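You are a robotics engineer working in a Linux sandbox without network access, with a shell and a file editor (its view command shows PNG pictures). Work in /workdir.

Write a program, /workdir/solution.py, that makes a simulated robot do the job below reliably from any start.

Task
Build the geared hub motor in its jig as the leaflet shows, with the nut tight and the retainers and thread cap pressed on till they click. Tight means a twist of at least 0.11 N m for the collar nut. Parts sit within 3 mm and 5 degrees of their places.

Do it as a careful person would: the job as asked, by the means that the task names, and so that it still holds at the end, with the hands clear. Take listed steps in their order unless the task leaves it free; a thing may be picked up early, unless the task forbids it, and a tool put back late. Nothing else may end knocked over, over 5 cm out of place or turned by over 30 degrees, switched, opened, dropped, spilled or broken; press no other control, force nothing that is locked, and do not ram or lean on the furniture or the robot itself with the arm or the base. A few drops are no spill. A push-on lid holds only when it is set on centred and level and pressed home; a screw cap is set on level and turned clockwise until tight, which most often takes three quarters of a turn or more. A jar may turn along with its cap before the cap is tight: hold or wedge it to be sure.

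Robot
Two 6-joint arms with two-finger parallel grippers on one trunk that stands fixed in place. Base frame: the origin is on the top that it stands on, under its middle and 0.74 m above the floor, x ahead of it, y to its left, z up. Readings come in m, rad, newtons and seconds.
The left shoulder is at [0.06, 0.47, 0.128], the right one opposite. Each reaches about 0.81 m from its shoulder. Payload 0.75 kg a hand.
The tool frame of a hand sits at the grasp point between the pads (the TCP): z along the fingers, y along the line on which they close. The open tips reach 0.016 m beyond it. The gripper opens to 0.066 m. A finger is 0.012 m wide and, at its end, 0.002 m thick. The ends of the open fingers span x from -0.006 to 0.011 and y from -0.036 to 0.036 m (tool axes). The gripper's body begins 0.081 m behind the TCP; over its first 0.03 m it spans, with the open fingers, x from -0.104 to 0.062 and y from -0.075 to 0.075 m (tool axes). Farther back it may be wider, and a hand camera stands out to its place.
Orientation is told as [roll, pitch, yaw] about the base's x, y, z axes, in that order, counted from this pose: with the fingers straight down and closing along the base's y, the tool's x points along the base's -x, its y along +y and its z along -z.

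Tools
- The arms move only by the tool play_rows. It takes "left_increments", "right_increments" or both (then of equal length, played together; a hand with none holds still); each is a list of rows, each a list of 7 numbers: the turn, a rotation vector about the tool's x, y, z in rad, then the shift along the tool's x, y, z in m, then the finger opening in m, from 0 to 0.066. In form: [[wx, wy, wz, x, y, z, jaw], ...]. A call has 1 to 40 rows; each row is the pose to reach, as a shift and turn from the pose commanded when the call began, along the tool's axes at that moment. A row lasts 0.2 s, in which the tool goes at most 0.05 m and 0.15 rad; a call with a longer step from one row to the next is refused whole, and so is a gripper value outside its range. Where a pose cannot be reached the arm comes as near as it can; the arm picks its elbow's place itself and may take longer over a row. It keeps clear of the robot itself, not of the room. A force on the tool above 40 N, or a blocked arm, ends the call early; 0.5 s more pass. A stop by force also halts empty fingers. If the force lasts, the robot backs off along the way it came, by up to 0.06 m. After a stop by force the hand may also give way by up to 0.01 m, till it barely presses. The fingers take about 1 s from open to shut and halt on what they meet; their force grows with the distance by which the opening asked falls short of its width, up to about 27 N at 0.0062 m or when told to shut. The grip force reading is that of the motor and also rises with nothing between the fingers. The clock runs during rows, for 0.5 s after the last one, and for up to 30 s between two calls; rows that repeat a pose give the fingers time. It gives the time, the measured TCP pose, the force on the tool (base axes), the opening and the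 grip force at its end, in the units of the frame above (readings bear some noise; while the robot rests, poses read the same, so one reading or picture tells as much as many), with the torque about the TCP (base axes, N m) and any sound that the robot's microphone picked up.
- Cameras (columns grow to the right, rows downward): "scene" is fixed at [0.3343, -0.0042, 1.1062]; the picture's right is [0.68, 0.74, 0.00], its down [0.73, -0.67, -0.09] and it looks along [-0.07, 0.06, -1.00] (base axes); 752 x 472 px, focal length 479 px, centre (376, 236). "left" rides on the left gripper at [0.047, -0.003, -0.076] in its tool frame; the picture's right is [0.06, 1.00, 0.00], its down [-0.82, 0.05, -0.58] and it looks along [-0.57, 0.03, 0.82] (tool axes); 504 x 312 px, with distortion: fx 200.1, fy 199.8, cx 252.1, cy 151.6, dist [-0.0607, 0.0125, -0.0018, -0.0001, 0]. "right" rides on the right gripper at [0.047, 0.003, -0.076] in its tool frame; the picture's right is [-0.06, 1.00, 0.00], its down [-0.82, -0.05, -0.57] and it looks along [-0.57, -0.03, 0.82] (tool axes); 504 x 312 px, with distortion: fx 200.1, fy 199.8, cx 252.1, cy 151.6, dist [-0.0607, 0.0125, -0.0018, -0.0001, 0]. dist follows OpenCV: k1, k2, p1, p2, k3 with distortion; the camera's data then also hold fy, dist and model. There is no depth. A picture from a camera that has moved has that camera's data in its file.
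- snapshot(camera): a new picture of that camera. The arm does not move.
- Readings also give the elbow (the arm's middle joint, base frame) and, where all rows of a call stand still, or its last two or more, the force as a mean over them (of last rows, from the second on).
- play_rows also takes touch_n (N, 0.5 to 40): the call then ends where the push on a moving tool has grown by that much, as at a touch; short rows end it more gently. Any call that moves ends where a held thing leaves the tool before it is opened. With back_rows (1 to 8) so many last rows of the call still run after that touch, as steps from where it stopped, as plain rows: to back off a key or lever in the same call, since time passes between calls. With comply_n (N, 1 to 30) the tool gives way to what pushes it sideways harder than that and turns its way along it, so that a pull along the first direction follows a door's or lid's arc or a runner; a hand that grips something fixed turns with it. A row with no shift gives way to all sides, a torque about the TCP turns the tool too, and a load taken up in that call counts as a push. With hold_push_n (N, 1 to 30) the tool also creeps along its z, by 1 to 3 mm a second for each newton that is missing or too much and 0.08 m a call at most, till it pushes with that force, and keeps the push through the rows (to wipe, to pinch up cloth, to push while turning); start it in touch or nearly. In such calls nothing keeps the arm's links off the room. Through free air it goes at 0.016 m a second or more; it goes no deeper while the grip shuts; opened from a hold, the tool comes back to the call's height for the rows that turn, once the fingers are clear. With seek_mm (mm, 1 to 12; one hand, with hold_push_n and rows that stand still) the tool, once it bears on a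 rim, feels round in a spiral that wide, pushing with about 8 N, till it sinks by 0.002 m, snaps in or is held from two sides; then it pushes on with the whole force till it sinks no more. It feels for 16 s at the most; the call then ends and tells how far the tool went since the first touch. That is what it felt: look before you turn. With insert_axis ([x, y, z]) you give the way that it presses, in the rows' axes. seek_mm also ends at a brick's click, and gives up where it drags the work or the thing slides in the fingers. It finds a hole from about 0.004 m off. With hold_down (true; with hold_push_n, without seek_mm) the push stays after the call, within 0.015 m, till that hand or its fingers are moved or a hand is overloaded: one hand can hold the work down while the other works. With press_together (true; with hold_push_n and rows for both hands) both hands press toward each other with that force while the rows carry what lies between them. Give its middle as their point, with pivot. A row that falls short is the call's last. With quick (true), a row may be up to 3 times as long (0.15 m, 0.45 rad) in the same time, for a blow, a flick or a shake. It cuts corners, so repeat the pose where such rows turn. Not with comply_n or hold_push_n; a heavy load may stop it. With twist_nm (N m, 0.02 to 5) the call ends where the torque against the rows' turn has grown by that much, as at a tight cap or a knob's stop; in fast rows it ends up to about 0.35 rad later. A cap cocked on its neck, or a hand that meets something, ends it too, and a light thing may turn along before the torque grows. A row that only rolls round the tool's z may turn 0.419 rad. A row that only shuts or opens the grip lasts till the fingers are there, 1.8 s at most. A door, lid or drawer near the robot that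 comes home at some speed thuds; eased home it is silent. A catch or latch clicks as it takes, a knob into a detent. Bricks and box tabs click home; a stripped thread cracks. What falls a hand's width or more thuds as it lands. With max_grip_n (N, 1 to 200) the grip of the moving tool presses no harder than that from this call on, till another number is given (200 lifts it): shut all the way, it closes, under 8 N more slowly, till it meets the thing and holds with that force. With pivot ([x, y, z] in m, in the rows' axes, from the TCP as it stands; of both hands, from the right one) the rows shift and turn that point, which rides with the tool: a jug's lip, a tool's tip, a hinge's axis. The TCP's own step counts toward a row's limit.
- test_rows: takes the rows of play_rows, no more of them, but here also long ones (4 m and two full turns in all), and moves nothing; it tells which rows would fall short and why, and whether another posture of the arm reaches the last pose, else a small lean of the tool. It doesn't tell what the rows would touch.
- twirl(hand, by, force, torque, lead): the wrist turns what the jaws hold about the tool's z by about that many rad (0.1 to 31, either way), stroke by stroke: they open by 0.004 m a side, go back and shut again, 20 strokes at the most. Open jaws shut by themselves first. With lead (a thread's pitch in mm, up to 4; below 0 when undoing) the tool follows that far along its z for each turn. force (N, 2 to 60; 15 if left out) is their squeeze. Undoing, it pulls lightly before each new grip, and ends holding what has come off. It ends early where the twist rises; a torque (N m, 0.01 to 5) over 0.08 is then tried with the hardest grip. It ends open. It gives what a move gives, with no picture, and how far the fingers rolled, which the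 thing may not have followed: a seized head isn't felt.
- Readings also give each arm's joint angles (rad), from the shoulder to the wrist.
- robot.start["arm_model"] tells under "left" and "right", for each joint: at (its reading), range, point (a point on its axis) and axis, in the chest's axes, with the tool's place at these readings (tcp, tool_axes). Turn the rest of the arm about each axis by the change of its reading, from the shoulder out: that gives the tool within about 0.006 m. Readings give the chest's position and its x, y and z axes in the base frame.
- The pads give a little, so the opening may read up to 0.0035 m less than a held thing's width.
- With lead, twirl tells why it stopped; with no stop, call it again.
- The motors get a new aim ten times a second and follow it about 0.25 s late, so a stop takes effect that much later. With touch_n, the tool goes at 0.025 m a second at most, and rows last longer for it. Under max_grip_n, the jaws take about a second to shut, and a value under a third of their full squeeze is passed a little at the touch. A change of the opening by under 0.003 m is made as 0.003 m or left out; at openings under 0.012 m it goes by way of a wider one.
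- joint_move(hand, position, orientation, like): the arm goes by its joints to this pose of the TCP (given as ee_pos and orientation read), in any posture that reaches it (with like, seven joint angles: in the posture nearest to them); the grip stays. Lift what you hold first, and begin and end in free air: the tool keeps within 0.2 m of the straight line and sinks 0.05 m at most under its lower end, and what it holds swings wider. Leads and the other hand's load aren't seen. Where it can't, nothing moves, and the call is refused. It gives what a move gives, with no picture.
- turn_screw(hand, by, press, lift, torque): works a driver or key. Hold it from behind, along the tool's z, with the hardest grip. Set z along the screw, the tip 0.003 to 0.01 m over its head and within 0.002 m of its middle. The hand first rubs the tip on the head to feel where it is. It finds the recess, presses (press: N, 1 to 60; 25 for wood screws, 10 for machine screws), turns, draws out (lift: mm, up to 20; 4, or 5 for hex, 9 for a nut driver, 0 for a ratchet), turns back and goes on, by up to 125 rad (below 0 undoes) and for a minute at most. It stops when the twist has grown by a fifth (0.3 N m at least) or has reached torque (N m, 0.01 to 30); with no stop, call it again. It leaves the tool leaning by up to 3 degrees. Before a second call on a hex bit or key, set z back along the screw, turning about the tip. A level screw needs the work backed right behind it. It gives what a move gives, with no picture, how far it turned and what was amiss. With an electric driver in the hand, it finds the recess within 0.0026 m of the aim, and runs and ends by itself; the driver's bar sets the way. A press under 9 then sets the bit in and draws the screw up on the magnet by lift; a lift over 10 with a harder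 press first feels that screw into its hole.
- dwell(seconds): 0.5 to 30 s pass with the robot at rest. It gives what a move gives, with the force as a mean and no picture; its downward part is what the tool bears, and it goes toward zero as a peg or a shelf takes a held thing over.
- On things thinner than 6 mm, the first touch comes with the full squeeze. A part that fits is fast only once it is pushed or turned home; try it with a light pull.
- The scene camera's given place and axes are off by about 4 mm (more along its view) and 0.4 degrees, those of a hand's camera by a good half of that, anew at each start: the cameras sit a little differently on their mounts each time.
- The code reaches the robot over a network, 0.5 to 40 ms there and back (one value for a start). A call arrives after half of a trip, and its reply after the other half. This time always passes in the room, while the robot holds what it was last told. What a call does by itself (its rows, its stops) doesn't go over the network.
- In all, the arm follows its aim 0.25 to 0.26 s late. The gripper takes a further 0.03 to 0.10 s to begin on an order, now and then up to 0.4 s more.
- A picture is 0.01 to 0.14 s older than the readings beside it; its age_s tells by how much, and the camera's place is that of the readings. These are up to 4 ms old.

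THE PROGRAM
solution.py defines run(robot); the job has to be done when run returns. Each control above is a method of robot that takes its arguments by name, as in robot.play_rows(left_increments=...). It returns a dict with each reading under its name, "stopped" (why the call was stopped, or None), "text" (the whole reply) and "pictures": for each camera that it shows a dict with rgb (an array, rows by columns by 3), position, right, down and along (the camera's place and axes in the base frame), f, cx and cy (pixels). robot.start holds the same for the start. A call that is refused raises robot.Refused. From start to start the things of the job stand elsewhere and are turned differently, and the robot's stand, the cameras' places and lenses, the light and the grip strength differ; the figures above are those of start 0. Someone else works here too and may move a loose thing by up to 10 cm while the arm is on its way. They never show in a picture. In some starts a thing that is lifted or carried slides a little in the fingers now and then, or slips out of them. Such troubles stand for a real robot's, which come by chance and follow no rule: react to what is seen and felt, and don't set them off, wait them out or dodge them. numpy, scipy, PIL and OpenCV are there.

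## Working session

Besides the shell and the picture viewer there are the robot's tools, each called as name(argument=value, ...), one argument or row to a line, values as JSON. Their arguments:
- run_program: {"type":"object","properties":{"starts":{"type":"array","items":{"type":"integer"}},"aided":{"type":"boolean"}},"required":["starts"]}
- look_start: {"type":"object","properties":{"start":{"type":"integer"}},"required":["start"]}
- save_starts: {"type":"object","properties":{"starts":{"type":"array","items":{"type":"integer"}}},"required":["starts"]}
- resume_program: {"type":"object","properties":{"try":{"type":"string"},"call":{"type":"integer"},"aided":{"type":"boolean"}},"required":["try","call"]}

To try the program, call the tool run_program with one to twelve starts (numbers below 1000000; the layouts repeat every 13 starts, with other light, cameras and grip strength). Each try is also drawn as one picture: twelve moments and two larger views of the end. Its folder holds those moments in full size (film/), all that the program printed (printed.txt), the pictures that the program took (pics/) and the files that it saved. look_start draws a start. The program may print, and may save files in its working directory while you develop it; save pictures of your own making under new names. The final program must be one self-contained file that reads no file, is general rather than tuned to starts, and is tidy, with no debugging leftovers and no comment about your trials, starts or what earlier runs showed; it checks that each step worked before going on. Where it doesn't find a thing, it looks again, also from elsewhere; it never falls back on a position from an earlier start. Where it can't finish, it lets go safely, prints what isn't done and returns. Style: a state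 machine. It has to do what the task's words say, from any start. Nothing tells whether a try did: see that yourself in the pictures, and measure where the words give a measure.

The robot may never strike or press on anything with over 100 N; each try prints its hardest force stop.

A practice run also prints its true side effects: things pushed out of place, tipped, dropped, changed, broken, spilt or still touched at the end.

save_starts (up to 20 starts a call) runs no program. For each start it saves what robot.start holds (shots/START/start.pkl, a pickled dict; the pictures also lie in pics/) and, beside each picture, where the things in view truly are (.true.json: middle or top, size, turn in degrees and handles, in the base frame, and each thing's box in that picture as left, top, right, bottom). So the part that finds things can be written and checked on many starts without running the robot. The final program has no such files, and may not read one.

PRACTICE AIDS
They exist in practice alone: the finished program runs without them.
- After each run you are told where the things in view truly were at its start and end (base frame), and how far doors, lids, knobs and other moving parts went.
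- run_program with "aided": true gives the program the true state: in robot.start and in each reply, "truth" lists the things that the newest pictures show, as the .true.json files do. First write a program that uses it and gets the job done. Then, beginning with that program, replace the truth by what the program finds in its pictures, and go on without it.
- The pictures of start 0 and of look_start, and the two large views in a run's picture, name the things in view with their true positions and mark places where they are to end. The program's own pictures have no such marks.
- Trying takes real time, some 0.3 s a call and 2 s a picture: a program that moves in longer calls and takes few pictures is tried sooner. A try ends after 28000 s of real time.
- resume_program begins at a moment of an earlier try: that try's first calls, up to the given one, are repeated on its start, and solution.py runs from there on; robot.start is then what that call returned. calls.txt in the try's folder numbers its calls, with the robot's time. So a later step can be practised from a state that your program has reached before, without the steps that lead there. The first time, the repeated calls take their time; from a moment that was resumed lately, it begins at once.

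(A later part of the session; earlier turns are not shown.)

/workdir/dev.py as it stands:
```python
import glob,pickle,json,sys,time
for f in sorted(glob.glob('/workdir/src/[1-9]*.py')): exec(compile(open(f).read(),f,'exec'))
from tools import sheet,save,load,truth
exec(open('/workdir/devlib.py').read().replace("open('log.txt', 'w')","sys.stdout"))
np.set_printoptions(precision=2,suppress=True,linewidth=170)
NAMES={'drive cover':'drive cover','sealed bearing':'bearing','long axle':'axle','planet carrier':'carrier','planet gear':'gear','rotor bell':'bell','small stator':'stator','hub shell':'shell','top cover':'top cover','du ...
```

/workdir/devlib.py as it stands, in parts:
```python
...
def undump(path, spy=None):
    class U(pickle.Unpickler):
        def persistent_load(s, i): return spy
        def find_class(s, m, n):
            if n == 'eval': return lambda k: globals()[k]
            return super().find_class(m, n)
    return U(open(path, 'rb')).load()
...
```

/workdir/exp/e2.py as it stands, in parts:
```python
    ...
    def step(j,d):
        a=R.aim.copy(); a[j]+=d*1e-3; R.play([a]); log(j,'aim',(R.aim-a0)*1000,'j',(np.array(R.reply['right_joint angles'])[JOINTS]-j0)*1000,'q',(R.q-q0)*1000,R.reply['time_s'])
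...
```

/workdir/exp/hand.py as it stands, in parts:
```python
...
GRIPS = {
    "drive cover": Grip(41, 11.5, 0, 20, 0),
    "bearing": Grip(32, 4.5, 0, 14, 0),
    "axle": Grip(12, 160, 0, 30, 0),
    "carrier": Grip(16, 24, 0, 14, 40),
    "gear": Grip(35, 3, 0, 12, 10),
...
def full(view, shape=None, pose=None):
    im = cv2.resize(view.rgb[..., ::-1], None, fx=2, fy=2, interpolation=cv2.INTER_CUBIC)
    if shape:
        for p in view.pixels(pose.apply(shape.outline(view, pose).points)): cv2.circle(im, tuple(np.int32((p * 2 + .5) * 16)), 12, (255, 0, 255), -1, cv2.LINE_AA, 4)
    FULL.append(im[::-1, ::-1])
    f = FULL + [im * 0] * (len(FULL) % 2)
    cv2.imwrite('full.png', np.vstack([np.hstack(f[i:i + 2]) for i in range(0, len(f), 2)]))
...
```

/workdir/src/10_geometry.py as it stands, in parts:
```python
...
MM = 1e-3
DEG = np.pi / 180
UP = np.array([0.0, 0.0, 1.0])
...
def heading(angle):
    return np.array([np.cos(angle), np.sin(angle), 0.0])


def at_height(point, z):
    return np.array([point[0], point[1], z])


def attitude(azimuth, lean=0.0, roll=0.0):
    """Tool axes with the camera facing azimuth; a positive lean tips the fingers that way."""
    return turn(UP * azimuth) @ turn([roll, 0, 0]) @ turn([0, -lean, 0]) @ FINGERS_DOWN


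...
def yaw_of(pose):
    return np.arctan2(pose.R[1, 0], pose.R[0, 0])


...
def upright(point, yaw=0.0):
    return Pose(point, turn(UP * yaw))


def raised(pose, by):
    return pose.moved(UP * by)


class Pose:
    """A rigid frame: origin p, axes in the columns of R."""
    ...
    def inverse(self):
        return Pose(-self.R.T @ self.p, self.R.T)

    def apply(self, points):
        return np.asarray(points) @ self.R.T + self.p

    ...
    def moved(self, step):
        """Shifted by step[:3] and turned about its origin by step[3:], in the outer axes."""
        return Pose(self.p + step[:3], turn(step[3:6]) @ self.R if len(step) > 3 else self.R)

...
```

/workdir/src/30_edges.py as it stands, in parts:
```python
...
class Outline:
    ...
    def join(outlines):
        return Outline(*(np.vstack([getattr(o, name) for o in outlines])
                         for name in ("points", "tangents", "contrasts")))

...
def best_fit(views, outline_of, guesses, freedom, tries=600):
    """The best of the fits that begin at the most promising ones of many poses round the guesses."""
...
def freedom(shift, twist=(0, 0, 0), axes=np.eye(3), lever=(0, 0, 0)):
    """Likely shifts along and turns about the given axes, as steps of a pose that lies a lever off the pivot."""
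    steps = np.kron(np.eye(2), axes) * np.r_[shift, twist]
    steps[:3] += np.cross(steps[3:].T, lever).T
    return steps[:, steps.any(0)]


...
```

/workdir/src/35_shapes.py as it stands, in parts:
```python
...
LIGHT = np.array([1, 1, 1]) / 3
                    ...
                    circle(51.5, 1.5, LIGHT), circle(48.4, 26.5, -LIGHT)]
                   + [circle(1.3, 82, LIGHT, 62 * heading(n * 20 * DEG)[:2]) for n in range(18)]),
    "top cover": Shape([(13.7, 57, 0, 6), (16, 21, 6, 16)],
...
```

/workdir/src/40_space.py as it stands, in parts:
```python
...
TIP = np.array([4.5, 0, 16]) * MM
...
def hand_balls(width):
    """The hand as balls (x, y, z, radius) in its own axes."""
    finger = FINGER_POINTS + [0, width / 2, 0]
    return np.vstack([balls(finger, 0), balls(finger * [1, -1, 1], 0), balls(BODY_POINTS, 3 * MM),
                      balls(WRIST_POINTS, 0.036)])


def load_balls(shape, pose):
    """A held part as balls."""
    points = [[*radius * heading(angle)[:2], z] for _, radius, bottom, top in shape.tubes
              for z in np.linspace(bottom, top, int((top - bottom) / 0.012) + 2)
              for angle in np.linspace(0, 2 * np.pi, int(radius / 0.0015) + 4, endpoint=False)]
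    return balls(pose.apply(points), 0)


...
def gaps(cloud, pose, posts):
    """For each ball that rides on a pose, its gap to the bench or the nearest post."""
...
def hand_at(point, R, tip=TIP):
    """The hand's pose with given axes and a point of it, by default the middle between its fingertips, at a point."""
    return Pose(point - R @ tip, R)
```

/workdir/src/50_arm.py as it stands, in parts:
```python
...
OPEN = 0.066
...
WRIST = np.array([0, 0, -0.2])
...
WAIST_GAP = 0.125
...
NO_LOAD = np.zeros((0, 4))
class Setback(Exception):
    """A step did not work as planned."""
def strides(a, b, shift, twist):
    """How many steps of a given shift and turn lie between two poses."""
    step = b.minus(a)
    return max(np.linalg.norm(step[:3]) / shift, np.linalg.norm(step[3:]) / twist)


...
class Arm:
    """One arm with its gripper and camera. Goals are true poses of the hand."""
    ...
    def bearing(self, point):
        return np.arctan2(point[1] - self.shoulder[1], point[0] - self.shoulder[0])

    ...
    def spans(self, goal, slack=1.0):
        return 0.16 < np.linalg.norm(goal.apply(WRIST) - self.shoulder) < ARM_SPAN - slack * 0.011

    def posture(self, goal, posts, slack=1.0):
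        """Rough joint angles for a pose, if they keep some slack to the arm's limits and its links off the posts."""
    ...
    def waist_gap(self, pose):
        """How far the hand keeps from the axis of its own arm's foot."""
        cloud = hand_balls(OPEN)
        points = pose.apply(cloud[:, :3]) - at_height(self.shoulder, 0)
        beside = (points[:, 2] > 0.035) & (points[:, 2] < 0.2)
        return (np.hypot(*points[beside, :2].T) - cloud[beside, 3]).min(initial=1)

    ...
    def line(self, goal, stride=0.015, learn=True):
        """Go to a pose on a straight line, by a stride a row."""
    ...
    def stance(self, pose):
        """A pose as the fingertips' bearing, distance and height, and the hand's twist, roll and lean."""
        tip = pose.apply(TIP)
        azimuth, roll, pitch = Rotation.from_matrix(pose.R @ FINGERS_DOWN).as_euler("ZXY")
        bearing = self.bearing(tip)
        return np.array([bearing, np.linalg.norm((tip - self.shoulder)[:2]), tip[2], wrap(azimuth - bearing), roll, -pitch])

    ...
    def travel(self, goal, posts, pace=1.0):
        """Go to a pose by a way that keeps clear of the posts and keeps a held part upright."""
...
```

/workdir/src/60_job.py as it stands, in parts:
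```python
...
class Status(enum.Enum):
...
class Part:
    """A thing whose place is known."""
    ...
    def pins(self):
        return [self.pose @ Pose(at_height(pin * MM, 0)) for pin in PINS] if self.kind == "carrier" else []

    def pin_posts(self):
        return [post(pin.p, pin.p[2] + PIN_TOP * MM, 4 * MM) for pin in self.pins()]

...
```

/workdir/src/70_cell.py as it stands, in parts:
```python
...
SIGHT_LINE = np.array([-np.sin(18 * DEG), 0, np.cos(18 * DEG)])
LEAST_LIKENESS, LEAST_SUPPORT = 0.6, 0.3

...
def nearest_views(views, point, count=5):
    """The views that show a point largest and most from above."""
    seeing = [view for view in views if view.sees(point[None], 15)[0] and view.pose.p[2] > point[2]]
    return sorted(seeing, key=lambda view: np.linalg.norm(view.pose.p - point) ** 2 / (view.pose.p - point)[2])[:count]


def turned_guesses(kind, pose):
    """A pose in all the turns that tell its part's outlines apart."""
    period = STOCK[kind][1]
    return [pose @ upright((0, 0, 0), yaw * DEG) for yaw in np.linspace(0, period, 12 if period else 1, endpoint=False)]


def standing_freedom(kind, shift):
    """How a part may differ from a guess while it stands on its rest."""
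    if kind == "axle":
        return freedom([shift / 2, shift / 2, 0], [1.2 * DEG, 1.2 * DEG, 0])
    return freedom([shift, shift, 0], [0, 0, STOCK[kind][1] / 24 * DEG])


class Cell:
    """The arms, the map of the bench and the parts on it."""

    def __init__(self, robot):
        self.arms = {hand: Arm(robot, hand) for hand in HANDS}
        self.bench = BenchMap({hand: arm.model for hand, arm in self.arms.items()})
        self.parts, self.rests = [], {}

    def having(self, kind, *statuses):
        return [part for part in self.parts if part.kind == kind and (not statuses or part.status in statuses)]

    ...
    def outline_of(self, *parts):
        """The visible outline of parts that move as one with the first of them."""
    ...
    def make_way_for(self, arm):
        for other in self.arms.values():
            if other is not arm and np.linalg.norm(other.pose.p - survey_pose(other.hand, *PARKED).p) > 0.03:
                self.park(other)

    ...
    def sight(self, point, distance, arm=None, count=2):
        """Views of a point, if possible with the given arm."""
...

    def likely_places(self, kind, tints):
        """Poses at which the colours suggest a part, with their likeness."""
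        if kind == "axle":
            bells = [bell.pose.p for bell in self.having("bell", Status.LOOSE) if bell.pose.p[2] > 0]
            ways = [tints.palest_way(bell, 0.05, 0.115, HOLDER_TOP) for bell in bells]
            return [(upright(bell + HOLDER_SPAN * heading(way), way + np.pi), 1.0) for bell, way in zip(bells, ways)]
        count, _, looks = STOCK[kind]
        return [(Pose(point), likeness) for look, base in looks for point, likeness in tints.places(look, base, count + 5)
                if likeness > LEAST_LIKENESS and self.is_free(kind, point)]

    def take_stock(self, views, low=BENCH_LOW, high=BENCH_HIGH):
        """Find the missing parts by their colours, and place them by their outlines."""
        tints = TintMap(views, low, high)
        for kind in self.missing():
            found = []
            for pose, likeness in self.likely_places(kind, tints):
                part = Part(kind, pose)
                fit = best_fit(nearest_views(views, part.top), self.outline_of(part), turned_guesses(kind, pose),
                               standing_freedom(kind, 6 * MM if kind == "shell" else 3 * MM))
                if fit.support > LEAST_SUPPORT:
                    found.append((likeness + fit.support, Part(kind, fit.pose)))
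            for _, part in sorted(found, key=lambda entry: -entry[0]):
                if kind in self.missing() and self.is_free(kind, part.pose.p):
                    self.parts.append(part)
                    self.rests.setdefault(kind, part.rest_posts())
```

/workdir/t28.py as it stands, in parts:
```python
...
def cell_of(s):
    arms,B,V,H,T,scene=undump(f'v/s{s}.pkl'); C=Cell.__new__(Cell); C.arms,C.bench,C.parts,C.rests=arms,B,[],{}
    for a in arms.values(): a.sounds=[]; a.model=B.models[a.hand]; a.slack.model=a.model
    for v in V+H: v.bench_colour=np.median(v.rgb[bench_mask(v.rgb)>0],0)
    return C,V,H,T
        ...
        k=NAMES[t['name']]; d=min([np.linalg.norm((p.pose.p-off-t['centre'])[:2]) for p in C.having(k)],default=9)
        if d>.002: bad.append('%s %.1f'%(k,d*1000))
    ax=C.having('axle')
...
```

View /workdir/v/o.png

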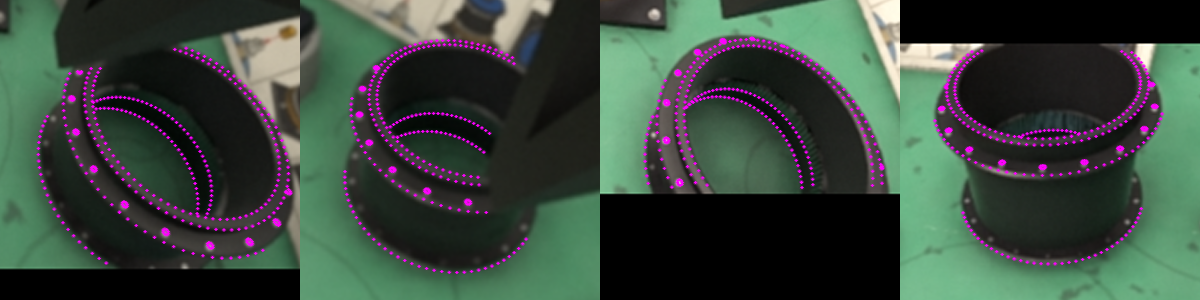

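```bash
cd /workdir && python - <<'E'
p='/workdir/src/70_cell.py'; s=open(p).read()
s=s.replace('''                part = Part(kind, pose)
                fit = best_fit(nearest_views(views, part.top), self.outline_of(part), turned_guesses(kind, pose),
                               standing_freedom(kind, 6 * MM if kind == "shell" else 3 * MM))
''','''                part = Part(kind, pose)
                near = nearest_views(views, part.top)
                if kind == "shell":
                    part.pose = best_fit(near, self.outline_of(part), [pose], freedom([0.02, 0.02, 0]), 4000).pose
                fit = self.fit_standing(part, near)
''')
s=s.replace('''    def likely_places(self''','''    def fit_standing(self, part, views):
        """Fit a part that stands on its rest within some millimetres of its known place."""
        period = STOCK[part.kind][1] * DEG
        guesses = [part.pose @ upright((0, 0, 0), yaw) for yaw in np.linspace(0, period, 12 if period else 1, endpoint=False)]
        loose = (freedom([2 * MM, 2 * MM, 0], [1.2 * DEG, 1.2 * DEG, 0]) if part.kind == "axle"
                 else freedom([3 * MM, 3 * MM, 0], [0, 0, period / 24]))
        return best_fit(views, self.outline_of(part), guesses, loose)

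    def likely_places(self''')
a=s.index('def turned_guesses'); b=s.index('class Cell:')
s=s[:a]+s[b:]
s=s.replace("LEAST_LIKENESS, LEAST_SUPPORT = 0.6, 0.3","LEAST_LIKENESS, LEAST_SUPPORT = 0.6, 0.25")
open(p,'w').write(s)
p='/workdir/src/35_shapes.py'; s=open(p).read()
s=s.replace("62 * heading(n * 20 * DEG)[:2]) for n in range(18)]),","62 * heading(n * 20 * DEG)[:2]) for n in range(18)], [(57, 16, 74, -LIGHT)]),")
open(p,'w').write(s)
E
sed -i 's/if d>.002/if d>.0045/' t28.py
(OMP_NUM_THREADS=1 python t28.py a 0 1 2 3 4 5 6 > /tmp/a.txt 2>&1 &  OMP_NUM_THREADS=1 python t28.py a 7 8 9 10 11 12 > /tmp/b.txt 2>&1; wait); cat /tmp/a.txt /tmp/b.txt | sed 's/np.float64//g'; (OMP_NUM_THREADS=1 python t28.py h 0 1 2 3 4 5 6 > /tmp/a.txt 2>&1 &  OMP_NUM_THREADS=1 python t28.py h 7 8 9 10 11 12 > /tmp/b.txt 2>&1; wait); cat /tmp/a.txt /tmp/b.txt | sed 's/np.float64//g'
```

```text
0 23s missing [] bad [] axle ((91.0), (0.2)) jig 0.2 bel45 car50 sta50 she52 spa52
1 22s missing [] bad [] axle ((91.0), (0.3)) jig 0.6 bel40 car48 sta45 she40 bea46
2 22s missing [] bad [] axle ((92.0), (0.5)) jig 0.1 bel45 car46 sta49 she44 bea38 spa45
3 22s missing [] bad [] axle ((90.0), (0.3)) jig -0.5 bel44 car49 she43
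4 18s missing [] bad [] axle ((90.0), (0.1)) jig -0.2 car49 she46
5 25s missing [] bad [] axle ((91.0), (0.2)) jig -0.1 bel40 car45 sta46 she38
6 24s missing [] bad [] axle ((92.0), (0.4)) jig 0.0 bel39 car43 sta44 she31 spa46
7 23s missing [] bad [] axle ((91.0), (0.0)) jig -0.4 bel40 car44 she48 spa51
8 24s missing [] bad [] axle ((90.0), (0.2)) jig -0.5 bel39 car46 she41
9 22s missing [] bad [] axle ((91.0), (0.2)) jig -0.2 bel47 she50
10 26s missing [] bad [] axle ((92.0), (0.1)) jig 0.4 bel43 car46 sta47 she40
11 23s missing [] bad [] axle ((92.0), (0.4)) jig 0.6 bel48 car49 she39
12 23s missing [] bad [] axle ((91.0), (0.2)) jig -0.4 bel35 car48 she46 cap53
0 18s missing [] bad [] axle ((91.0), (0.1)) jig 0.3 bel52 car51 sta49 she54 spa53 cap53
1 17s missing [] bad [] axle ((91.0), (0.3)) jig 0.4 bel48 car48 sta46 she40 bea52 bea40 was54 spa50 cap48
2 16s missing [] bad [] axle ((91.0), (0.7)) jig 0.2 bel48 car47 sta43 she45 bea44 bea41 spa47
3 17s missing [] bad ['seal 163.5'] axle ((90.0), (0.4)) jig -0.4 bel50 car50 sta52 she46 cap52
4 12s missing [] bad [] axle ((90.0), (0.2)) jig -0.2 car49 she49 bea50 bea44 cap54
5 18s missing ['drive cover'] bad ['drive cover 9000.0'] axle ((91.0), (0.1)) jig -0.0 bel45 car47 sta37 she34 bea51 was53 spa51 cap52
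6 16s missing [] bad [] axle ((91.0), (0.4)) jig 0.1 bel43 car40 sta45 she33 gea53 gea50 gea37 bea48 bea45 spa52 cap52
7 16s missing [] bad [] axle ((91.0), (0.1)) jig -0.2 bel44 car48 she48 spa44
8 18s missing [] bad [] axle ((90.0), (0.1)) jig -0.2 bel47 car41 sta47 she41 bea53 spa50
9 15s missing [] bad [] axle ((91.0), (0.3)) jig -0.2 bel51 she52
10 18s missing [] bad [] axle ((92.0), (0.1)) jig 0.5 bel44 car42 sta43 she41 gea49 gea40 bea49 spa50 cap54
11 18s missing [] bad ['gear 4.7'] axle ((92.0), (0.4)) jig 0.6 bel53 sta53 she42 bea54 spa50
12 17s missing [] bad [] axle ((90.0), (0.3)) jig -0.3 bel39 car46 she48 cap53
```

```bash
cd /workdir && cat > src/80_plan.py <<'E'


# ---------------------------------------------------------------- choosing an arm and a grip

TURNS = np.arange(0, 360, 15)
HOVER = 12 * MM
NUT_AXIS = np.array([1.0, -0.4, 16]) * MM


@dataclass
class Plan:
    """A way to take a part to its seat: the part's pose in the hand, and its turn on the seat."""
    merit: float
    arm: Arm
    part: Part
    hold: Pose
    seat: Pose
    spin: float

    def hand(self, z):
        """The hand's pose that has the part's underside at a height on the seat's axis."""
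        return self.seat @ upright(UP * (z - self.seat.p[2]), self.spin) @ self.hold.inverse()


def opening(kind):
    return min(OPEN, (GRIPS[kind].width + GRIPS[kind].spare) * MM)


def hold_of(kind, lean, side):
    """A part's pose in the hand that grips it with a lean, and on one side if it is gripped by its wall."""
    grip = GRIPS[kind]
    tips = np.array([0, side * grip.offset * MM, grip.height * MM + TIP[0] * abs(np.sin(lean))])
    return hand_at(tips, attitude(0, lean, -side * grip.roll * DEG), TIP - [grip.heel * MM, 0, 0]).inverse()


def holds_of(kind):
    """The holds to try for a kind of part, each with a cost."""
    grip = GRIPS[kind]
    return [(hold_of(kind, lean * DEG, side), 0.012 * abs(lean - grip.leans[0]))
            for lean in grip.leans for side in ((1, -1) if grip.offset else (1,))]


def merit_of(arm, poses, posts, width):
    """How well an arm can take its hand through poses: room for the hand, and an easy posture. Minus infinity if it cannot."""
    if not all(arm.spans(pose) for pose in poses):
        return -np.inf
    cloud = hand_balls(width)
    margin = 1.2 * MM + 0.045 * np.linalg.norm(cloud[:, [0, 2]] - TIP[[0, 2]], axis=1)
    rooms = np.full(len(cloud), 3.0)
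    for pose in poses[::-1]:
        rooms = np.minimum(rooms, gaps(cloud, pose, posts) / margin)
        if rooms.min() < 0.7:
            return -np.inf
    postures = [arm.posture(pose, posts) for pose in (poses[0], poses[-1])]
    waist = arm.waist_gap(poses[-1])
    if any(q is None for q in postures) or waist < 0.1:
        return -np.inf
    q = postures[0]
    stretch = np.linalg.norm(poses[0].apply(WRIST) - arm.shoulder)
    strain = (0.1 * abs(q[5]) + 0.25 * abs(q[3]) + 0.6 * max(0.9 - q[4], 0)
              + 40 * max(WAIST_GAP - waist, 0) + 15 * max(stretch - 0.57, 0))
    return 0.6 * min(rooms.min(), 2.5) + 0.5 * rooms[cloud[:, 2] < 0.009].min() - strain


def merits_by_turn(arm, hold, frames, posts, width, every=15):
    """For each turn of a held part about its axis, the merit of taking it through some frames."""
    hands = [upright((0, 0, 0), angle * DEG) @ hold.inverse() for angle in TURNS]
    return np.array([-np.inf if angle % every else merit_of(arm, [frame @ hand for frame in frames], posts, width)
                     for angle, hand in zip(TURNS, hands)])


class Planner:
    """Chooses arms, grips and turns from what the cell knows."""

    def __init__(self, cell):
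        self.cell = cell
        self.barred = []

    def seats(self, step):
        """The free seats of a step, with their z along the part's way in."""
        base = self.cell.having(step.base, Status.FITTED)[-1]
        if step.base == "carrier":
            filled = [part.pose.p for part in self.cell.having(step.kind, Status.FITTED)]
            frames = [pin for pin in base.pins() if all(np.linalg.norm((pin.p - point)[:2]) > 0.02 for point in filled)]
        elif step.kind == "axle":
            frames = [upright(base.pose.p, yaw_of(self.cell.having("jig")[0].pose))]
        elif step.kind == "carrier":
            gears = np.mean([gear.pose.p for gear in self.cell.having("gear")], 0)
            arm = min(self.cell.arms.values(), key=lambda arm: np.linalg.norm(arm.shoulder - gears))
            frames = [base.pose @ upright((0, 0, 0), arm.bearing(base.pose.p) + np.pi - yaw_of(base.pose))]
        else:
            frames = [base.pose]
        return [frame @ Pose(UP * (step.seat * MM - frame.p[2])) for frame in frames]

    def takes(self, arm, part, hold):
        grip = GRIPS[part.kind]
        posts = np.array([*self.cell.posts(part), *part.pin_posts()])
        stand = upright(part.pose.p, yaw_of(part.pose))
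        merits = merits_by_turn(arm, hold, [raised(stand, grip.lift * MM), stand], posts, opening(part.kind), grip.facets)
        for n, angle in enumerate(TURNS):
            hand = stand @ upright((0, 0, 0), angle * DEG) @ hold.inverse()
            merits[n] -= 2 * sum(strides(hand, pose, 0.03, 20 * DEG) < 1 for pose in self.barred)
        return merits

    def puts(self, arm, part, hold, step, seat):
        heights = np.linspace(step.entry * MM + HOVER, step.let_go * MM, 3)
        return merits_by_turn(arm, hold, [seat @ Pose(UP * (z - seat.p[2])) for z in heights], self.cell.posts(part), opening(part.kind))

    def plans(self, step, parts, seats):
        """The best plan, if there is one, for each pair of a part and a seat."""
        best, keyed = {}, (TURNS[:, None] - TURNS) % GRIPS[step.kind].period == 0
        for arm, (hold, cost) in itertools.product(self.cell.arms.values(), holds_of(step.kind)):
            takes = [self.takes(arm, part, hold) for part in parts]
            if np.max(takes) == -np.inf:
                continue
            puts = [self.puts(arm, parts[0] if len(parts) == 1 else None, hold, step, seat) for seat in seats]
            for (i, take), (j, put) in itertools.product(enumerate(takes), enumerate(puts)):
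                merits = np.where(keyed, np.minimum(take[:, None], put) + 0.3 * (take[:, None] + put) - cost, -np.inf)
                a, b = TURNS[list(np.unravel_index(merits.argmax(), merits.shape))] * DEG
                if merits.max() > (best[i, j].merit if (i, j) in best else -np.inf):
                    best[i, j] = Plan(merits.max(), arm, parts[i], hold @ upright((0, 0, 0), -a), seats[j], b - a)
        return best

    def plan(self, step):
        """The plan for a step. Where there are several parts and seats, the hardest pair of their best matching goes first."""
        parts, seats = self.cell.having(step.kind, Status.LOOSE), self.seats(step)
        best = self.plans(step, parts, seats)
        matchings = [sorted((best[pair] for pair in zip(order, range(len(seats))) if pair in best), key=lambda plan: plan.merit)
                     for order in itertools.permutations(range(len(parts)), len(seats))]
        chosen = max(matchings, key=lambda plans: (len(plans), sum(-np.exp(-plan.merit) for plan in plans)))
        return chosen[0] if chosen else None

    def turn_anew(self, plan, step):
        """Choose the held part's turn on its seat again, for the hold that it now has."""
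        aligned = plan.hold @ upright((0, 0, 0), -plan.spin)
        merits = self.puts(plan.arm, plan.part, aligned, step, plan.seat)
        merits = np.where(TURNS % GRIPS[step.kind].period == 0, merits + 0.5 * (TURNS == 0), -np.inf)
        plan.spin += TURNS[merits.argmax()] * DEG
        return merits.max() > -np.inf

    def prod(self, part, floor, clear):
        """An arm, its pose with the fingertips on a part's top, and the point of the hand that then bears."""
        grip, options = GRIPS[part.kind], []
        frames = [Pose(at_height(part.top, z)) for z in (clear, (clear + floor) / 2, floor)]
        for arm, lean in itertools.product(self.cell.arms.values(), (0, 10, -10, 20, -20, 30)):
            point = TIP + [TIP[0] * np.sign(lean), 0, 0]
            hold = hand_at(np.array([0, grip.offset * MM, 0]), attitude(0, lean * DEG), point).inverse()
            others = np.array([row for row in self.cell.posts(part) if row[2] > floor - 1 * MM or np.linalg.norm(row[:2] - part.top[:2]) > 0.07])
            merits = merits_by_turn(arm, hold, frames, others, grip.prod * MM)
            for angle, merit in zip(TURNS, merits):
                pose = upright(part.top, angle * DEG) @ hold.inverse()
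                options.append((merit - 0.02 * abs(lean) - 0.05 * strides(arm.pose, pose, 0.05, 1), arm, pose, point))
        merit, *choice = max(options, key=lambda option: option[0])
        if merit == -np.inf:
            raise Setback(f"no arm can press on the {part.kind}")
        return choice

    def wrench(self, nut):
        """The arm that can best stand upright over the nut."""
        def merit(arm):
            poses = [hand_at(nut.top + UP * rise, attitude(arm.bearing(nut.top)), NUT_AXIS) for rise in (0.015, -0.008)]
            return merit_of(arm, poses, self.cell.posts(nut), opening("nut"))

        arm = max(self.cell.arms.values(), key=merit)
        if merit(arm) == -np.inf:
            raise Setback("no arm can stand upright over the nut")
        return arm
E
cat > t30.py <<'E'
from t28 import *
import dev
def follow(self,path,learn=True): self.q=path[-1].copy(); self.aim=self.q; self.rows_n=getattr(self,'rows_n',0)+len(path)
Arm.follow=follow
Cell.look=lambda self,arm: None
for s in map(int,sys.argv[1:]):
    C,V,H,T=cell_of(s); C.parts,C.rests=undump(f'v/cell{s}.pkl'); P=Planner(C); out=[]; t00=time.time()
    for st in STEPS:
        t0=time.time(); pl=P.plan(st); dt=time.time()-t0
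        if pl is None:
            out.append('%s NONE'%st.kind); p=C.having(st.kind,Status.LOOSE)[0]; p.pose=P.seats(st)[0]; p.status=Status.FITTED; continue
        arm,p=pl.arm,pl.part; g=upright(p.pose.p,yaw_of(p.pose))@pl.hold.inverse(); sn=arm.stance(g); note=''
        try:
            C.make_way_for(arm); arm.jaw=arm.width=opening(st.kind); lift=GRIPS[st.kind].lift*MM; stage='reach'
            arm.travel(raised(g,lift).moved(-lift*at_height(g.R[:,2],0)),C.posts()); arm.line(raised(g,lift)); arm.jaw=0; arm.width=GRIPS[st.kind].width*MM
            arm.load=load_balls(p.shape,pl.hold); p.status=Status.HELD; stage='carry'; arm.travel(pl.hand(st.entry*MM+HOVER),C.posts())
        except Setback as e: note+=' FAIL-'+stage
        arm.line(pl.hand(st.entry*MM+HOVER)); arm.load=NO_LOAD; p.status=Status.FITTED; p.pose=pl.seat@upright((0,0,0),pl.spin); tw=arm.stance(arm.pose)[3]
        try:
            stage='sight'; low=st.kind in('drive cover','bearing','carrier','gear','retainer') and st.seat<100
            z=p.top[2]-.005 if low else (p.top[2]+.198)/2
            C.sight(at_height(C.parts[0].pose.p,z),.15 if low else .125+max(.198-z,0),arm)
            if st.let_go-st.seat>1.5 and st.kind not in('shell','nut') or st.kind=='cap':
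                stage='prod'; top=p.top[2]; p.pose=raised(p.pose,(st.let_go-st.seat)*MM); a,pose,pt=P.prod(p,top,max(p.top[2]+.02,(st.entry+12)*MM)); p.pose=raised(p.pose,-(st.let_go-st.seat)*MM)
                note+=' p%s%.0f'%(a.hand[0],a.stance(pose)[5]/DEG)
            if st.kind=='nut': stage='wrench'; note+=' w'+P.wrench(p).hand[0]
        except Setback as e: note+=' FAIL-'+stage
        out.append('%s %s%.0f m%.1f%s'%(st.kind[:4],arm.hand[0],sn[5]/DEG,pl.merit,note))
    print(s,'%.0fs'%(time.time()-t00),'|'.join(out),flush=True)
E
(OMP_NUM_THREADS=1 python t30.py 0 1 2 3 4 5 6 > /tmp/a.txt 2>&1 &  OMP_NUM_THREADS=1 python t30.py 7 8 9 10 11 12 > /tmp/b.txt 2>&1; wait); cat /tmp/a.txt /tmp/b.txt | sed 's/-0 / 0 /g'
```

```text
Traceback (most recent call last):
  File "/workdir/t30.py", line 9, in <module>
    t0=time.time(); pl=P.plan(st); dt=time.time()-t0
                       ~~~~~~^^^^
  File "/workdir/src/80_plan.py", line 127, in plan
    best = self.plans(step, parts, seats)
  File "/workdir/src/80_plan.py", line 116, in plans
    puts = [self.puts(arm, parts[0] if len(parts) == 1 else None, hold, step, seat) for seat in seats]
            ~~~~~~~~~^^^^^^^^^^^^^^^^^^^^^^^^^^^^^^^^^^^^^^^^^^^^^^^^^^^^^^^^^^^^^^
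  File "/workdir/src/80_plan.py", line 107, in puts
    return merits_by_turn(arm, hold, [seat @ Pose(UP * (z - seat.p[2])) for z in heights], self.cell.posts(part), opening(part.kind))
                                                                                                                          ^^^^^^^^^
AttributeError: 'NoneType' object has no attribute 'kind'
Traceback (most recent call last):
  File "/workdir/t30.py", line 9, in <module>
    t0=time.time(); pl=P.plan(st); dt=time.time()-t0
                       ~~~~~~^^^^
  File "/workdir/src/80_plan.py", line 127, in plan
    best = self.plans(step, parts, seats)
  File "/workdir/src/80_plan.py", line 116, in plans
    puts = [self.puts(arm, parts[0] if len(parts) == 1 else None, hold, step, seat) for seat in seats]
            ~~~~~~~~~^^^^^^^^^^^^^^^^^^^^^^^^^^^^^^^^^^^^^^^^^^^^^^^^^^^^^^^^^^^^^^
  File "/workdir/src/80_plan.py", line 107, in puts
    return merits_by_turn(arm, hold, [seat @ Pose(UP * (z - seat.p[2])) for z in heights], self.cell.posts(part), opening(part.kind))
                                                                                                                          ^^^^^^^^^
AttributeError: 'NoneType' object has no attribute 'kind'
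```

```bash
cd /workdir && python - <<'E'
p='/workdir/src/80_plan.py'; s=open(p).read()
s=s.replace("def puts(self, arm, part, hold, step, seat):","def puts(self, arm, hold, step, seat):").replace("self.cell.posts(part), opening(part.kind))\n\n    def plans","self.cell.posts(), opening(step.kind))\n\n    def plans")
s=s.replace("self.puts(arm, parts[0] if len(parts) == 1 else None, hold, step, seat)","self.puts(arm, hold, step, seat)").replace("self.puts(plan.arm, plan.part, aligned, step, plan.seat)","self.puts(plan.arm, aligned, step, plan.seat)")
open(p,'w').write(s)
E
(OMP_NUM_THREADS=1 python t30.py 0 1 2 3 4 5 6 > /tmp/a.txt 2>&1 &  OMP_NUM_THREADS=1 python t30.py 7 8 9 10 11 12 > /tmp/b.txt 2>&1; wait); cat /tmp/a.txt /tmp/b.txt | sed 's/-0 /0 /g'
```

```text
0 16s driv r0 m4.8|bear l0 m3.6 pl-0|axle r20 m4.5|carr r40 m4.3|gear r-30 m2.7|gear r30 m3.1|gear r40 m3.6|reta l20 m3.9 pl30|reta l20 m4.0 pl30|reta r20 m4.3 pr30|bell l40 m3.9|stat l20 m3.4|shel l0 m4.6|top  l0 m4.8|bear r10 m3.4 FAIL-prod|seal l0 m3.7 FAIL-prod|spacer NONE|wash l-30 m3.9|nut NONE|cap NONE
1 16s driv r0 m4.8|bear l0 m3.5 pl-0|axle r20 m4.5|carr r40 m4.3|gear l40 m3.5|gear r40 m3.6|gear r40 m3.6|reta l20 m3.9 pl30|reta l20 m4.0 pl30|reta r20 m4.3 pr30|bell l40 m3.9|stat l20 m3.4|shel l0 m4.6|top  l0 m4.8|bear r-20 m2.8 FAIL-prod|seal l-30 m3.2 FAIL-prod|spacer NONE|wash l-30 m3.9|nut NONE|cap NONE
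2 17s driv r0 m4.8|bear l0 m3.6 pl-0|axle r0 m4.7|carr r40 m4.3|gear r40 m3.5|gear r40 m3.6|gear r40 m3.6|reta l20 m4.0 pl30|reta l20 m4.1 pl30|reta r20 m4.3 pr30|bell l40 m4.1|stat l20 m3.4|shel l0 m4.6|top  l10 m4.6|bear l10 m3.5 FAIL-prod|seal l0 m3.6 FAIL-prod|spacer NONE|wash l-10 m4.2|nut NONE|cap NONE
3 15s driv r0 m4.8|bear r0 m3.6 pr-0|axle r20 m4.5|carr r40 m4.3|gear r40 m2.8|gear r30 m3.1|gear r40 m3.6|reta l30 m4.0 pl30|reta l20 m4.0 pl30|reta r20 m4.3 pr30|bell l40 m4.0|stat l20 m3.4|shel l0 m4.6|top  l0 m4.8|bear l0 m3.6 FAIL-prod|seal l0 m3.7 FAIL-prod|spacer NONE|wash l-20 m4.1|nut NONE|cap NONE
4 16s driv r0 m4.8|bear l0 m3.6 pl-0|axle r10 m4.7|carr r40 m4.3|gear r-30 m3.0|gear r40 m3.6|gear r40 m3.6|reta r20 m4.0 pr30|reta l30 m4.0 pl30|reta l20 m4.2 pl30|bell l40 m4.0|stat l20 m3.4|shel l0 m4.6|top  l10 m4.6|bear r0 m3.4 FAIL-prod|seal l-10 m3.5 FAIL-prod|spacer NONE|wash l10 m4.3|nut NONE|cap NONE
5 16s driv r0 m4.8|bear r0 m3.6 pr-0|axle r20 m4.5|carr r40 m4.3|gear r40 m3.6|gear r40 m3.6|gear l40 m3.7|reta l20 m4.1 pl30|reta r30 m4.1 pr30|reta r20 m4.3 pr30|bell l40 m3.9|stat l20 m3.4|shel l0 m4.6|top  l0 m4.8|bear l0 m3.6 FAIL-prod|seal l-30 m3.2 FAIL-prod|spacer NONE|wash l-20 m4.0|nut NONE|cap NONE
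6 16s driv r0 m4.8|bear l0 m3.6 pl-0|axle r0 m4.7|carr r40 m4.3|gear r-30 m3.1|gear r40 m3.6|gear r40 m3.6|reta l30 m4.0 pl30|reta l20 m4.1 pl30|reta r20 m4.3 pr30|bell l40 m4.0|stat l20 m3.4|shel l0 m4.6|top  l10 m4.6|bear r0 m3.4 FAIL-prod|seal l0 m3.6 FAIL-prod|spacer NONE|wash l-10 m4.2|nut NONE|cap NONE
7 16s driv r0 m4.8|bear r0 m3.6 pr-0|axle r20 m4.5|carr r40 m4.3|gear l40 m3.4|gear r40 m3.6|gear r40 m3.6|reta l30 m4.0 pl30|reta l20 m4.1 pl30|reta r20 m4.3 pr30|bell l40 m3.9|stat l20 m3.4|shel l0 m4.6|top  l0 m4.8|bear l-20 m3.0 FAIL-prod|seal l0 m3.7 FAIL-prod|spacer NONE|wash l-30 m3.9|nut NONE|cap NONE
8 16s driv r0 m4.8|bear r0 m3.6 pr-0|axle r20 m4.5|carr r40 m4.3|gear l40 m3.2|gear r40 m3.6|gear r40 m3.6|reta r30 m4.0 pr30|reta l20 m4.1 pl30|reta r20 m4.2 pr30|bell l40 m4.0|stat l20 m3.4|shel l0 m4.6|top  l0 m4.8|bear l0 m3.6 FAIL-prod|seal l0 m3.7 FAIL-prod|spacer NONE|wash l-20 m4.1|nut NONE|cap NONE
9 17s driv r0 m4.8|bear r0 m3.6 pr-0|axle r0 m4.8|carr r40 m4.3|gear r40 m3.6|gear r40 m3.6|gear r40 m3.6|reta r20 m3.9 pr30|reta r20 m4.1 pr30|reta l20 m4.2 pl30|bell r-40 m4.0|stat r20 m3.4|shel r0 m4.6|top  l20 m4.3|bear l10 m3.4 FAIL-prod|seal l-10 m3.4 FAIL-prod|spacer NONE|wash l10 m4.1|nut NONE|cap NONE
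10 16s driv r0 m4.8|bear l0 m3.6 pl-0|axle r0 m4.7|carr r40 m4.3|gear r-30 m3.1|gear r-30 m3.1|gear r40 m3.6|reta l20 m3.9 pl30|reta l20 m4.1 pl30|reta r20 m4.3 pr30|bell l40 m4.0|stat l20 m3.4|shel l0 m4.6|top  l0 m4.6|bear r-20 m3.1 FAIL-prod|seal l-20 m3.2 FAIL-prod|spacer NONE|wash l-20 m4.0|nut NONE|cap NONE
11 17s driv r0 m4.8|bear r0 m3.6 pr-0|axle r10 m4.7|carr r40 m4.3|gear r30 m3.1|gear r40 m3.6|gear r40 m3.6|reta r20 m3.9 pr30|reta l20 m4.2 pl30|reta r20 m4.3 pr30|bell l40 m4.0|stat l20 m3.4|shel l0 m4.6|top  l0 m4.5|bear l0 m3.6 FAIL-prod|seal l-20 m3.3 FAIL-prod|spacer NONE|wash l-10 m4.1|nut NONE|cap NONE
12 17s driv r0 m4.8|bear r0 m3.6 pr-0|axle r20 m4.5|carr r40 m4.3|gear l40 m3.5|gear r40 m3.6|gear r40 m3.6|reta l20 m4.0 pl30|reta r30 m4.0 pr30|reta r20 m4.1 pr30|bell l40 m3.9|stat l20 m3.4|shel l0 m4.6|top  l0 m4.8|bear l0 m3.5 FAIL-prod|seal l-30 m3.0 FAIL-prod|spacer NONE|wash l-30 m3.9|nut NONE|cap NONE
```

```bash
cd /workdir && python - <<'E'
p='/workdir/src/80_plan.py'; s=open(p).read()
s=s.replace("if row[2] > floor - 1 * MM or","if row[2] > floor + 1 * MM or").replace("rooms = np.full(len(cloud), 3.0)","rooms = np.full(len(cloud), 2.0)")
s=s.replace("return 0.6 * min(rooms.min(), 2.5) + 0.5 * rooms[cloud[:, 2] < 0.009].min() - strain","return 0.7 * (rooms.min() + rooms[cloud[:, 2] < 0.009].min()) - strain")
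s=s.replace("merit - 0.02 * abs(lean)","merit - 0.03 * abs(lean)").replace("0.012 * abs(lean - grip","0.015 * abs(lean - grip")
open(p,'w').write(s)
E
(OMP_NUM_THREADS=1 python t30.py 0 1 2 3 4 5 6 > /tmp/a.txt 2>&1 &  OMP_NUM_THREADS=1 python t30.py 7 8 9 10 11 12 > /tmp/b.txt 2>&1; wait); cat /tmp/a.txt /tmp/b.txt | sed 's/-0 /0 /g'
```

```text
0 18s driv r0 m4.5|bear l0 m3.6 pl-0|axle r20 m4.1|carr r40 m4.0|gear r-30 m3.2|gear r30 m3.7|gear r30 m3.7|reta l20 m3.9 pl20|reta l20 m4.1 pl20|reta r20 m4.2 pr20|bell l40 m3.5|stat l0 m3.6|shel l0 m4.3|top  l0 m4.5|bear l10 m3.4 pl-0|seal l0 m3.6 pl-0|spac l0 m3.9|wash l-30 m3.7|nut l-40 m3.5 wl|cap l-10 m4.2 pl-0
1 19s driv r0 m4.5|bear l0 m3.5 pl-0|axle r20 m4.1|carr r40 m4.0|gear r30 m3.7|gear r30 m3.7|gear r30 m3.7|reta l20 m3.9 pl20|reta l20 m4.1 pl20|reta r20 m4.2 pr20|bell l40 m3.5|stat l0 m3.6|shel l0 m4.3|top  l0 m4.5|bear r-20 m2.7 pl-0|seal l-30 m3.1 pl-0|spac l-40 m2.8|wash l-30 m3.7|nut l0 m4.4 wl|cap l0 m4.5 pl-0
2 19s driv r0 m4.5|bear l0 m3.6 pl-0|axle r0 m4.4|carr r40 m4.0|gear r30 m3.7|gear r30 m3.7|gear r30 m3.7|reta l20 m4.0 pl20|reta l20 m4.2 pl20|reta r20 m4.3 pr20|bell l40 m3.7|stat l10 m3.5|shel l0 m4.3|top  l10 m4.2|bear l10 m3.4 pl-0|seal l0 m3.6 pl-0|spac l0 m3.9|wash l-10 m4.0|nut l-40 m3.5 wr|cap l-30 m2.8 pl-0
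3 19s driv r0 m4.5|bear r0 m3.6 pr-0|axle r20 m4.1|carr r40 m4.0|gear r40 m3.2|gear r30 m3.7|gear r30 m3.7|reta l20 m4.0 pl20|reta l20 m4.2 pl20|reta r20 m4.3 pr20|bell l40 m3.6|stat l0 m3.6|shel l0 m4.3|top  l0 m4.5|bear l0 m3.6 pl-0|seal l0 m3.6 pl-0|spac l-20 m3.6|wash l-20 m4.0|nut l0 m4.4 wl|cap l0 m4.5 pl-0
4 19s driv r0 m4.5|bear l0 m3.6 pl-0|axle r10 m4.3|carr r40 m4.0|gear r-30 m3.4|gear r30 m3.7|gear r30 m3.7|reta r20 m3.9 pr20|reta r20 m4.2 pr20|reta l20 m4.2 pl20|bell l40 m3.7|stat l10 m3.5|shel r0 m4.2|top  l10 m4.2|bear r0 m3.4 pr-0|seal l-10 m3.4 pl10|spac l0 m3.8|wash l10 m4.3|nut l10 m4.1 wr|cap l-20 m3.8 pl10
5 21s driv r0 m4.5|bear r0 m3.6 pr-0|axle r20 m4.1|carr r40 m4.0|gear r30 m3.7|gear r30 m3.7|gear r30 m3.7|reta l20 m4.0 pl20|reta l20 m4.2 pl20|reta r20 m4.3 pr20|bell l40 m3.5|stat l0 m3.6|shel l0 m4.3|top  l0 m4.5|bear l0 m3.6 pl-0|seal l-30 m3.1 pl-0|spac l0 m3.9|wash l-20 m3.9|nut l-40 m3.5 wl|cap l0 m4.5 pl-0
6 20s driv r0 m4.5|bear l0 m3.6 pl-0|axle r0 m4.4|carr r40 m4.0|gear r30 m3.7|gear r30 m3.7|gear r30 m3.7|reta l20 m4.0 pl20|reta l20 m4.2 pl20|reta r20 m4.3 pr20|bell l40 m3.6|stat l10 m3.5|shel l0 m4.3|top  l10 m4.2|bear r0 m3.5 pr-0|seal l0 m3.6 pl-0|spac l-20 m3.6|wash l-10 m4.0|nut l-10 m4.0 wr|cap l0 m4.3 pl-0
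7 19s driv r0 m4.5|bear r0 m3.6 pr-0|axle r20 m4.1|carr r40 m4.0|gear r30 m3.7|gear r30 m3.7|gear l30 m3.8|reta l20 m4.0 pl20|reta l20 m4.2 pl20|reta r20 m4.3 pr20|bell l40 m3.5|stat l0 m3.6|shel l0 m4.3|top  l0 m4.5|bear l-10 m3.0 pl-0|seal l0 m3.6 pl-0|spac l-20 m3.5|wash l-30 m3.7|nut l-20 m3.9 wl|cap l0 m4.5 pl-0
8 18s driv r0 m4.5|bear r0 m3.6 pr-0|axle r20 m4.1|carr r40 m4.0|gear r30 m3.7|gear r30 m3.7|gear r30 m3.7|reta l20 m3.9 pl20|reta l20 m4.2 pl20|reta r20 m4.3 pr20|bell l40 m3.6|stat l0 m3.6|shel l0 m4.3|top  l0 m4.5|bear l0 m3.6 pl-0|seal l0 m3.6 pl-0|spac l-20 m3.6|wash l-20 m4.0|nut l-30 m3.7 wl|cap l0 m4.5 pl-0
9 18s driv r0 m4.5|bear r0 m3.6 pr-0|axle r0 m4.4|carr r40 m4.0|gear r-30 m3.7|gear r30 m3.7|gear r-30 m3.7|reta r20 m3.9 pr20|reta r20 m4.1 pr20|reta l20 m4.2 pl20|bell r-40 m3.5|stat r10 m3.4|shel r0 m4.3|top  l20 m4.0|bear l10 m3.3 pr-0|seal l-10 m3.3 pr-0|spac l-10 m3.6|wash l10 m4.0|nut l-30 m3.6 wr|cap l10 m3.9 pr-0
10 21s driv r0 m4.5|bear l0 m3.6 pl-0|axle r0 m4.4|carr r40 m4.0|gear r-30 m3.6|gear r-30 m3.6|gear r30 m3.7|reta l20 m4.0 pl20|reta l20 m4.2 pl20|reta r20 m4.3 pr20|bell l40 m3.6|stat l10 m3.5|shel l0 m4.3|top  l0 m4.2|bear r-20 m3.0 pr-0|seal l-20 m3.1 pl-0|spac l0 m3.9|wash l-10 m4.0|nut l-40 m2.1 wr|cap l0 m4.3 pl-0
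11 19s driv r0 m4.5|bear r0 m3.6 pr-0|axle r0 m4.3|carr r40 m4.0|gear r30 m3.6|gear r30 m3.7|gear r30 m3.7|reta r20 m3.9 pr20|reta l20 m4.2 pl20|reta r20 m4.3 pr20|bell l40 m3.6|stat l10 m3.5|shel l0 m4.2|top  l0 m4.2|bear l0 m3.5 pl-0|seal l-20 m3.2 pl-0|spac l-20 m3.6|wash l-10 m4.0|nut l0 m4.3 wr|cap l0 m4.3 pl-0
12 20s driv r0 m4.5|bear r0 m3.6 pr-0|axle r20 m4.1|carr r40 m4.0|gear r30 m3.7|gear r30 m3.7|gear l30 m3.8|reta l20 m3.9 pl20|reta r20 m4.1 pr20|reta l20 m4.1 pl20|bell l40 m3.5|stat l0 m3.6|shel l0 m4.3|top  l0 m4.5|bear l0 m3.4 pl-0|seal l-30 m2.9 pl-0|spac l-30 m3.4|wash l-30 m3.7|nut l0 m4.4 wl|cap l0 m4.5 pl-0
```

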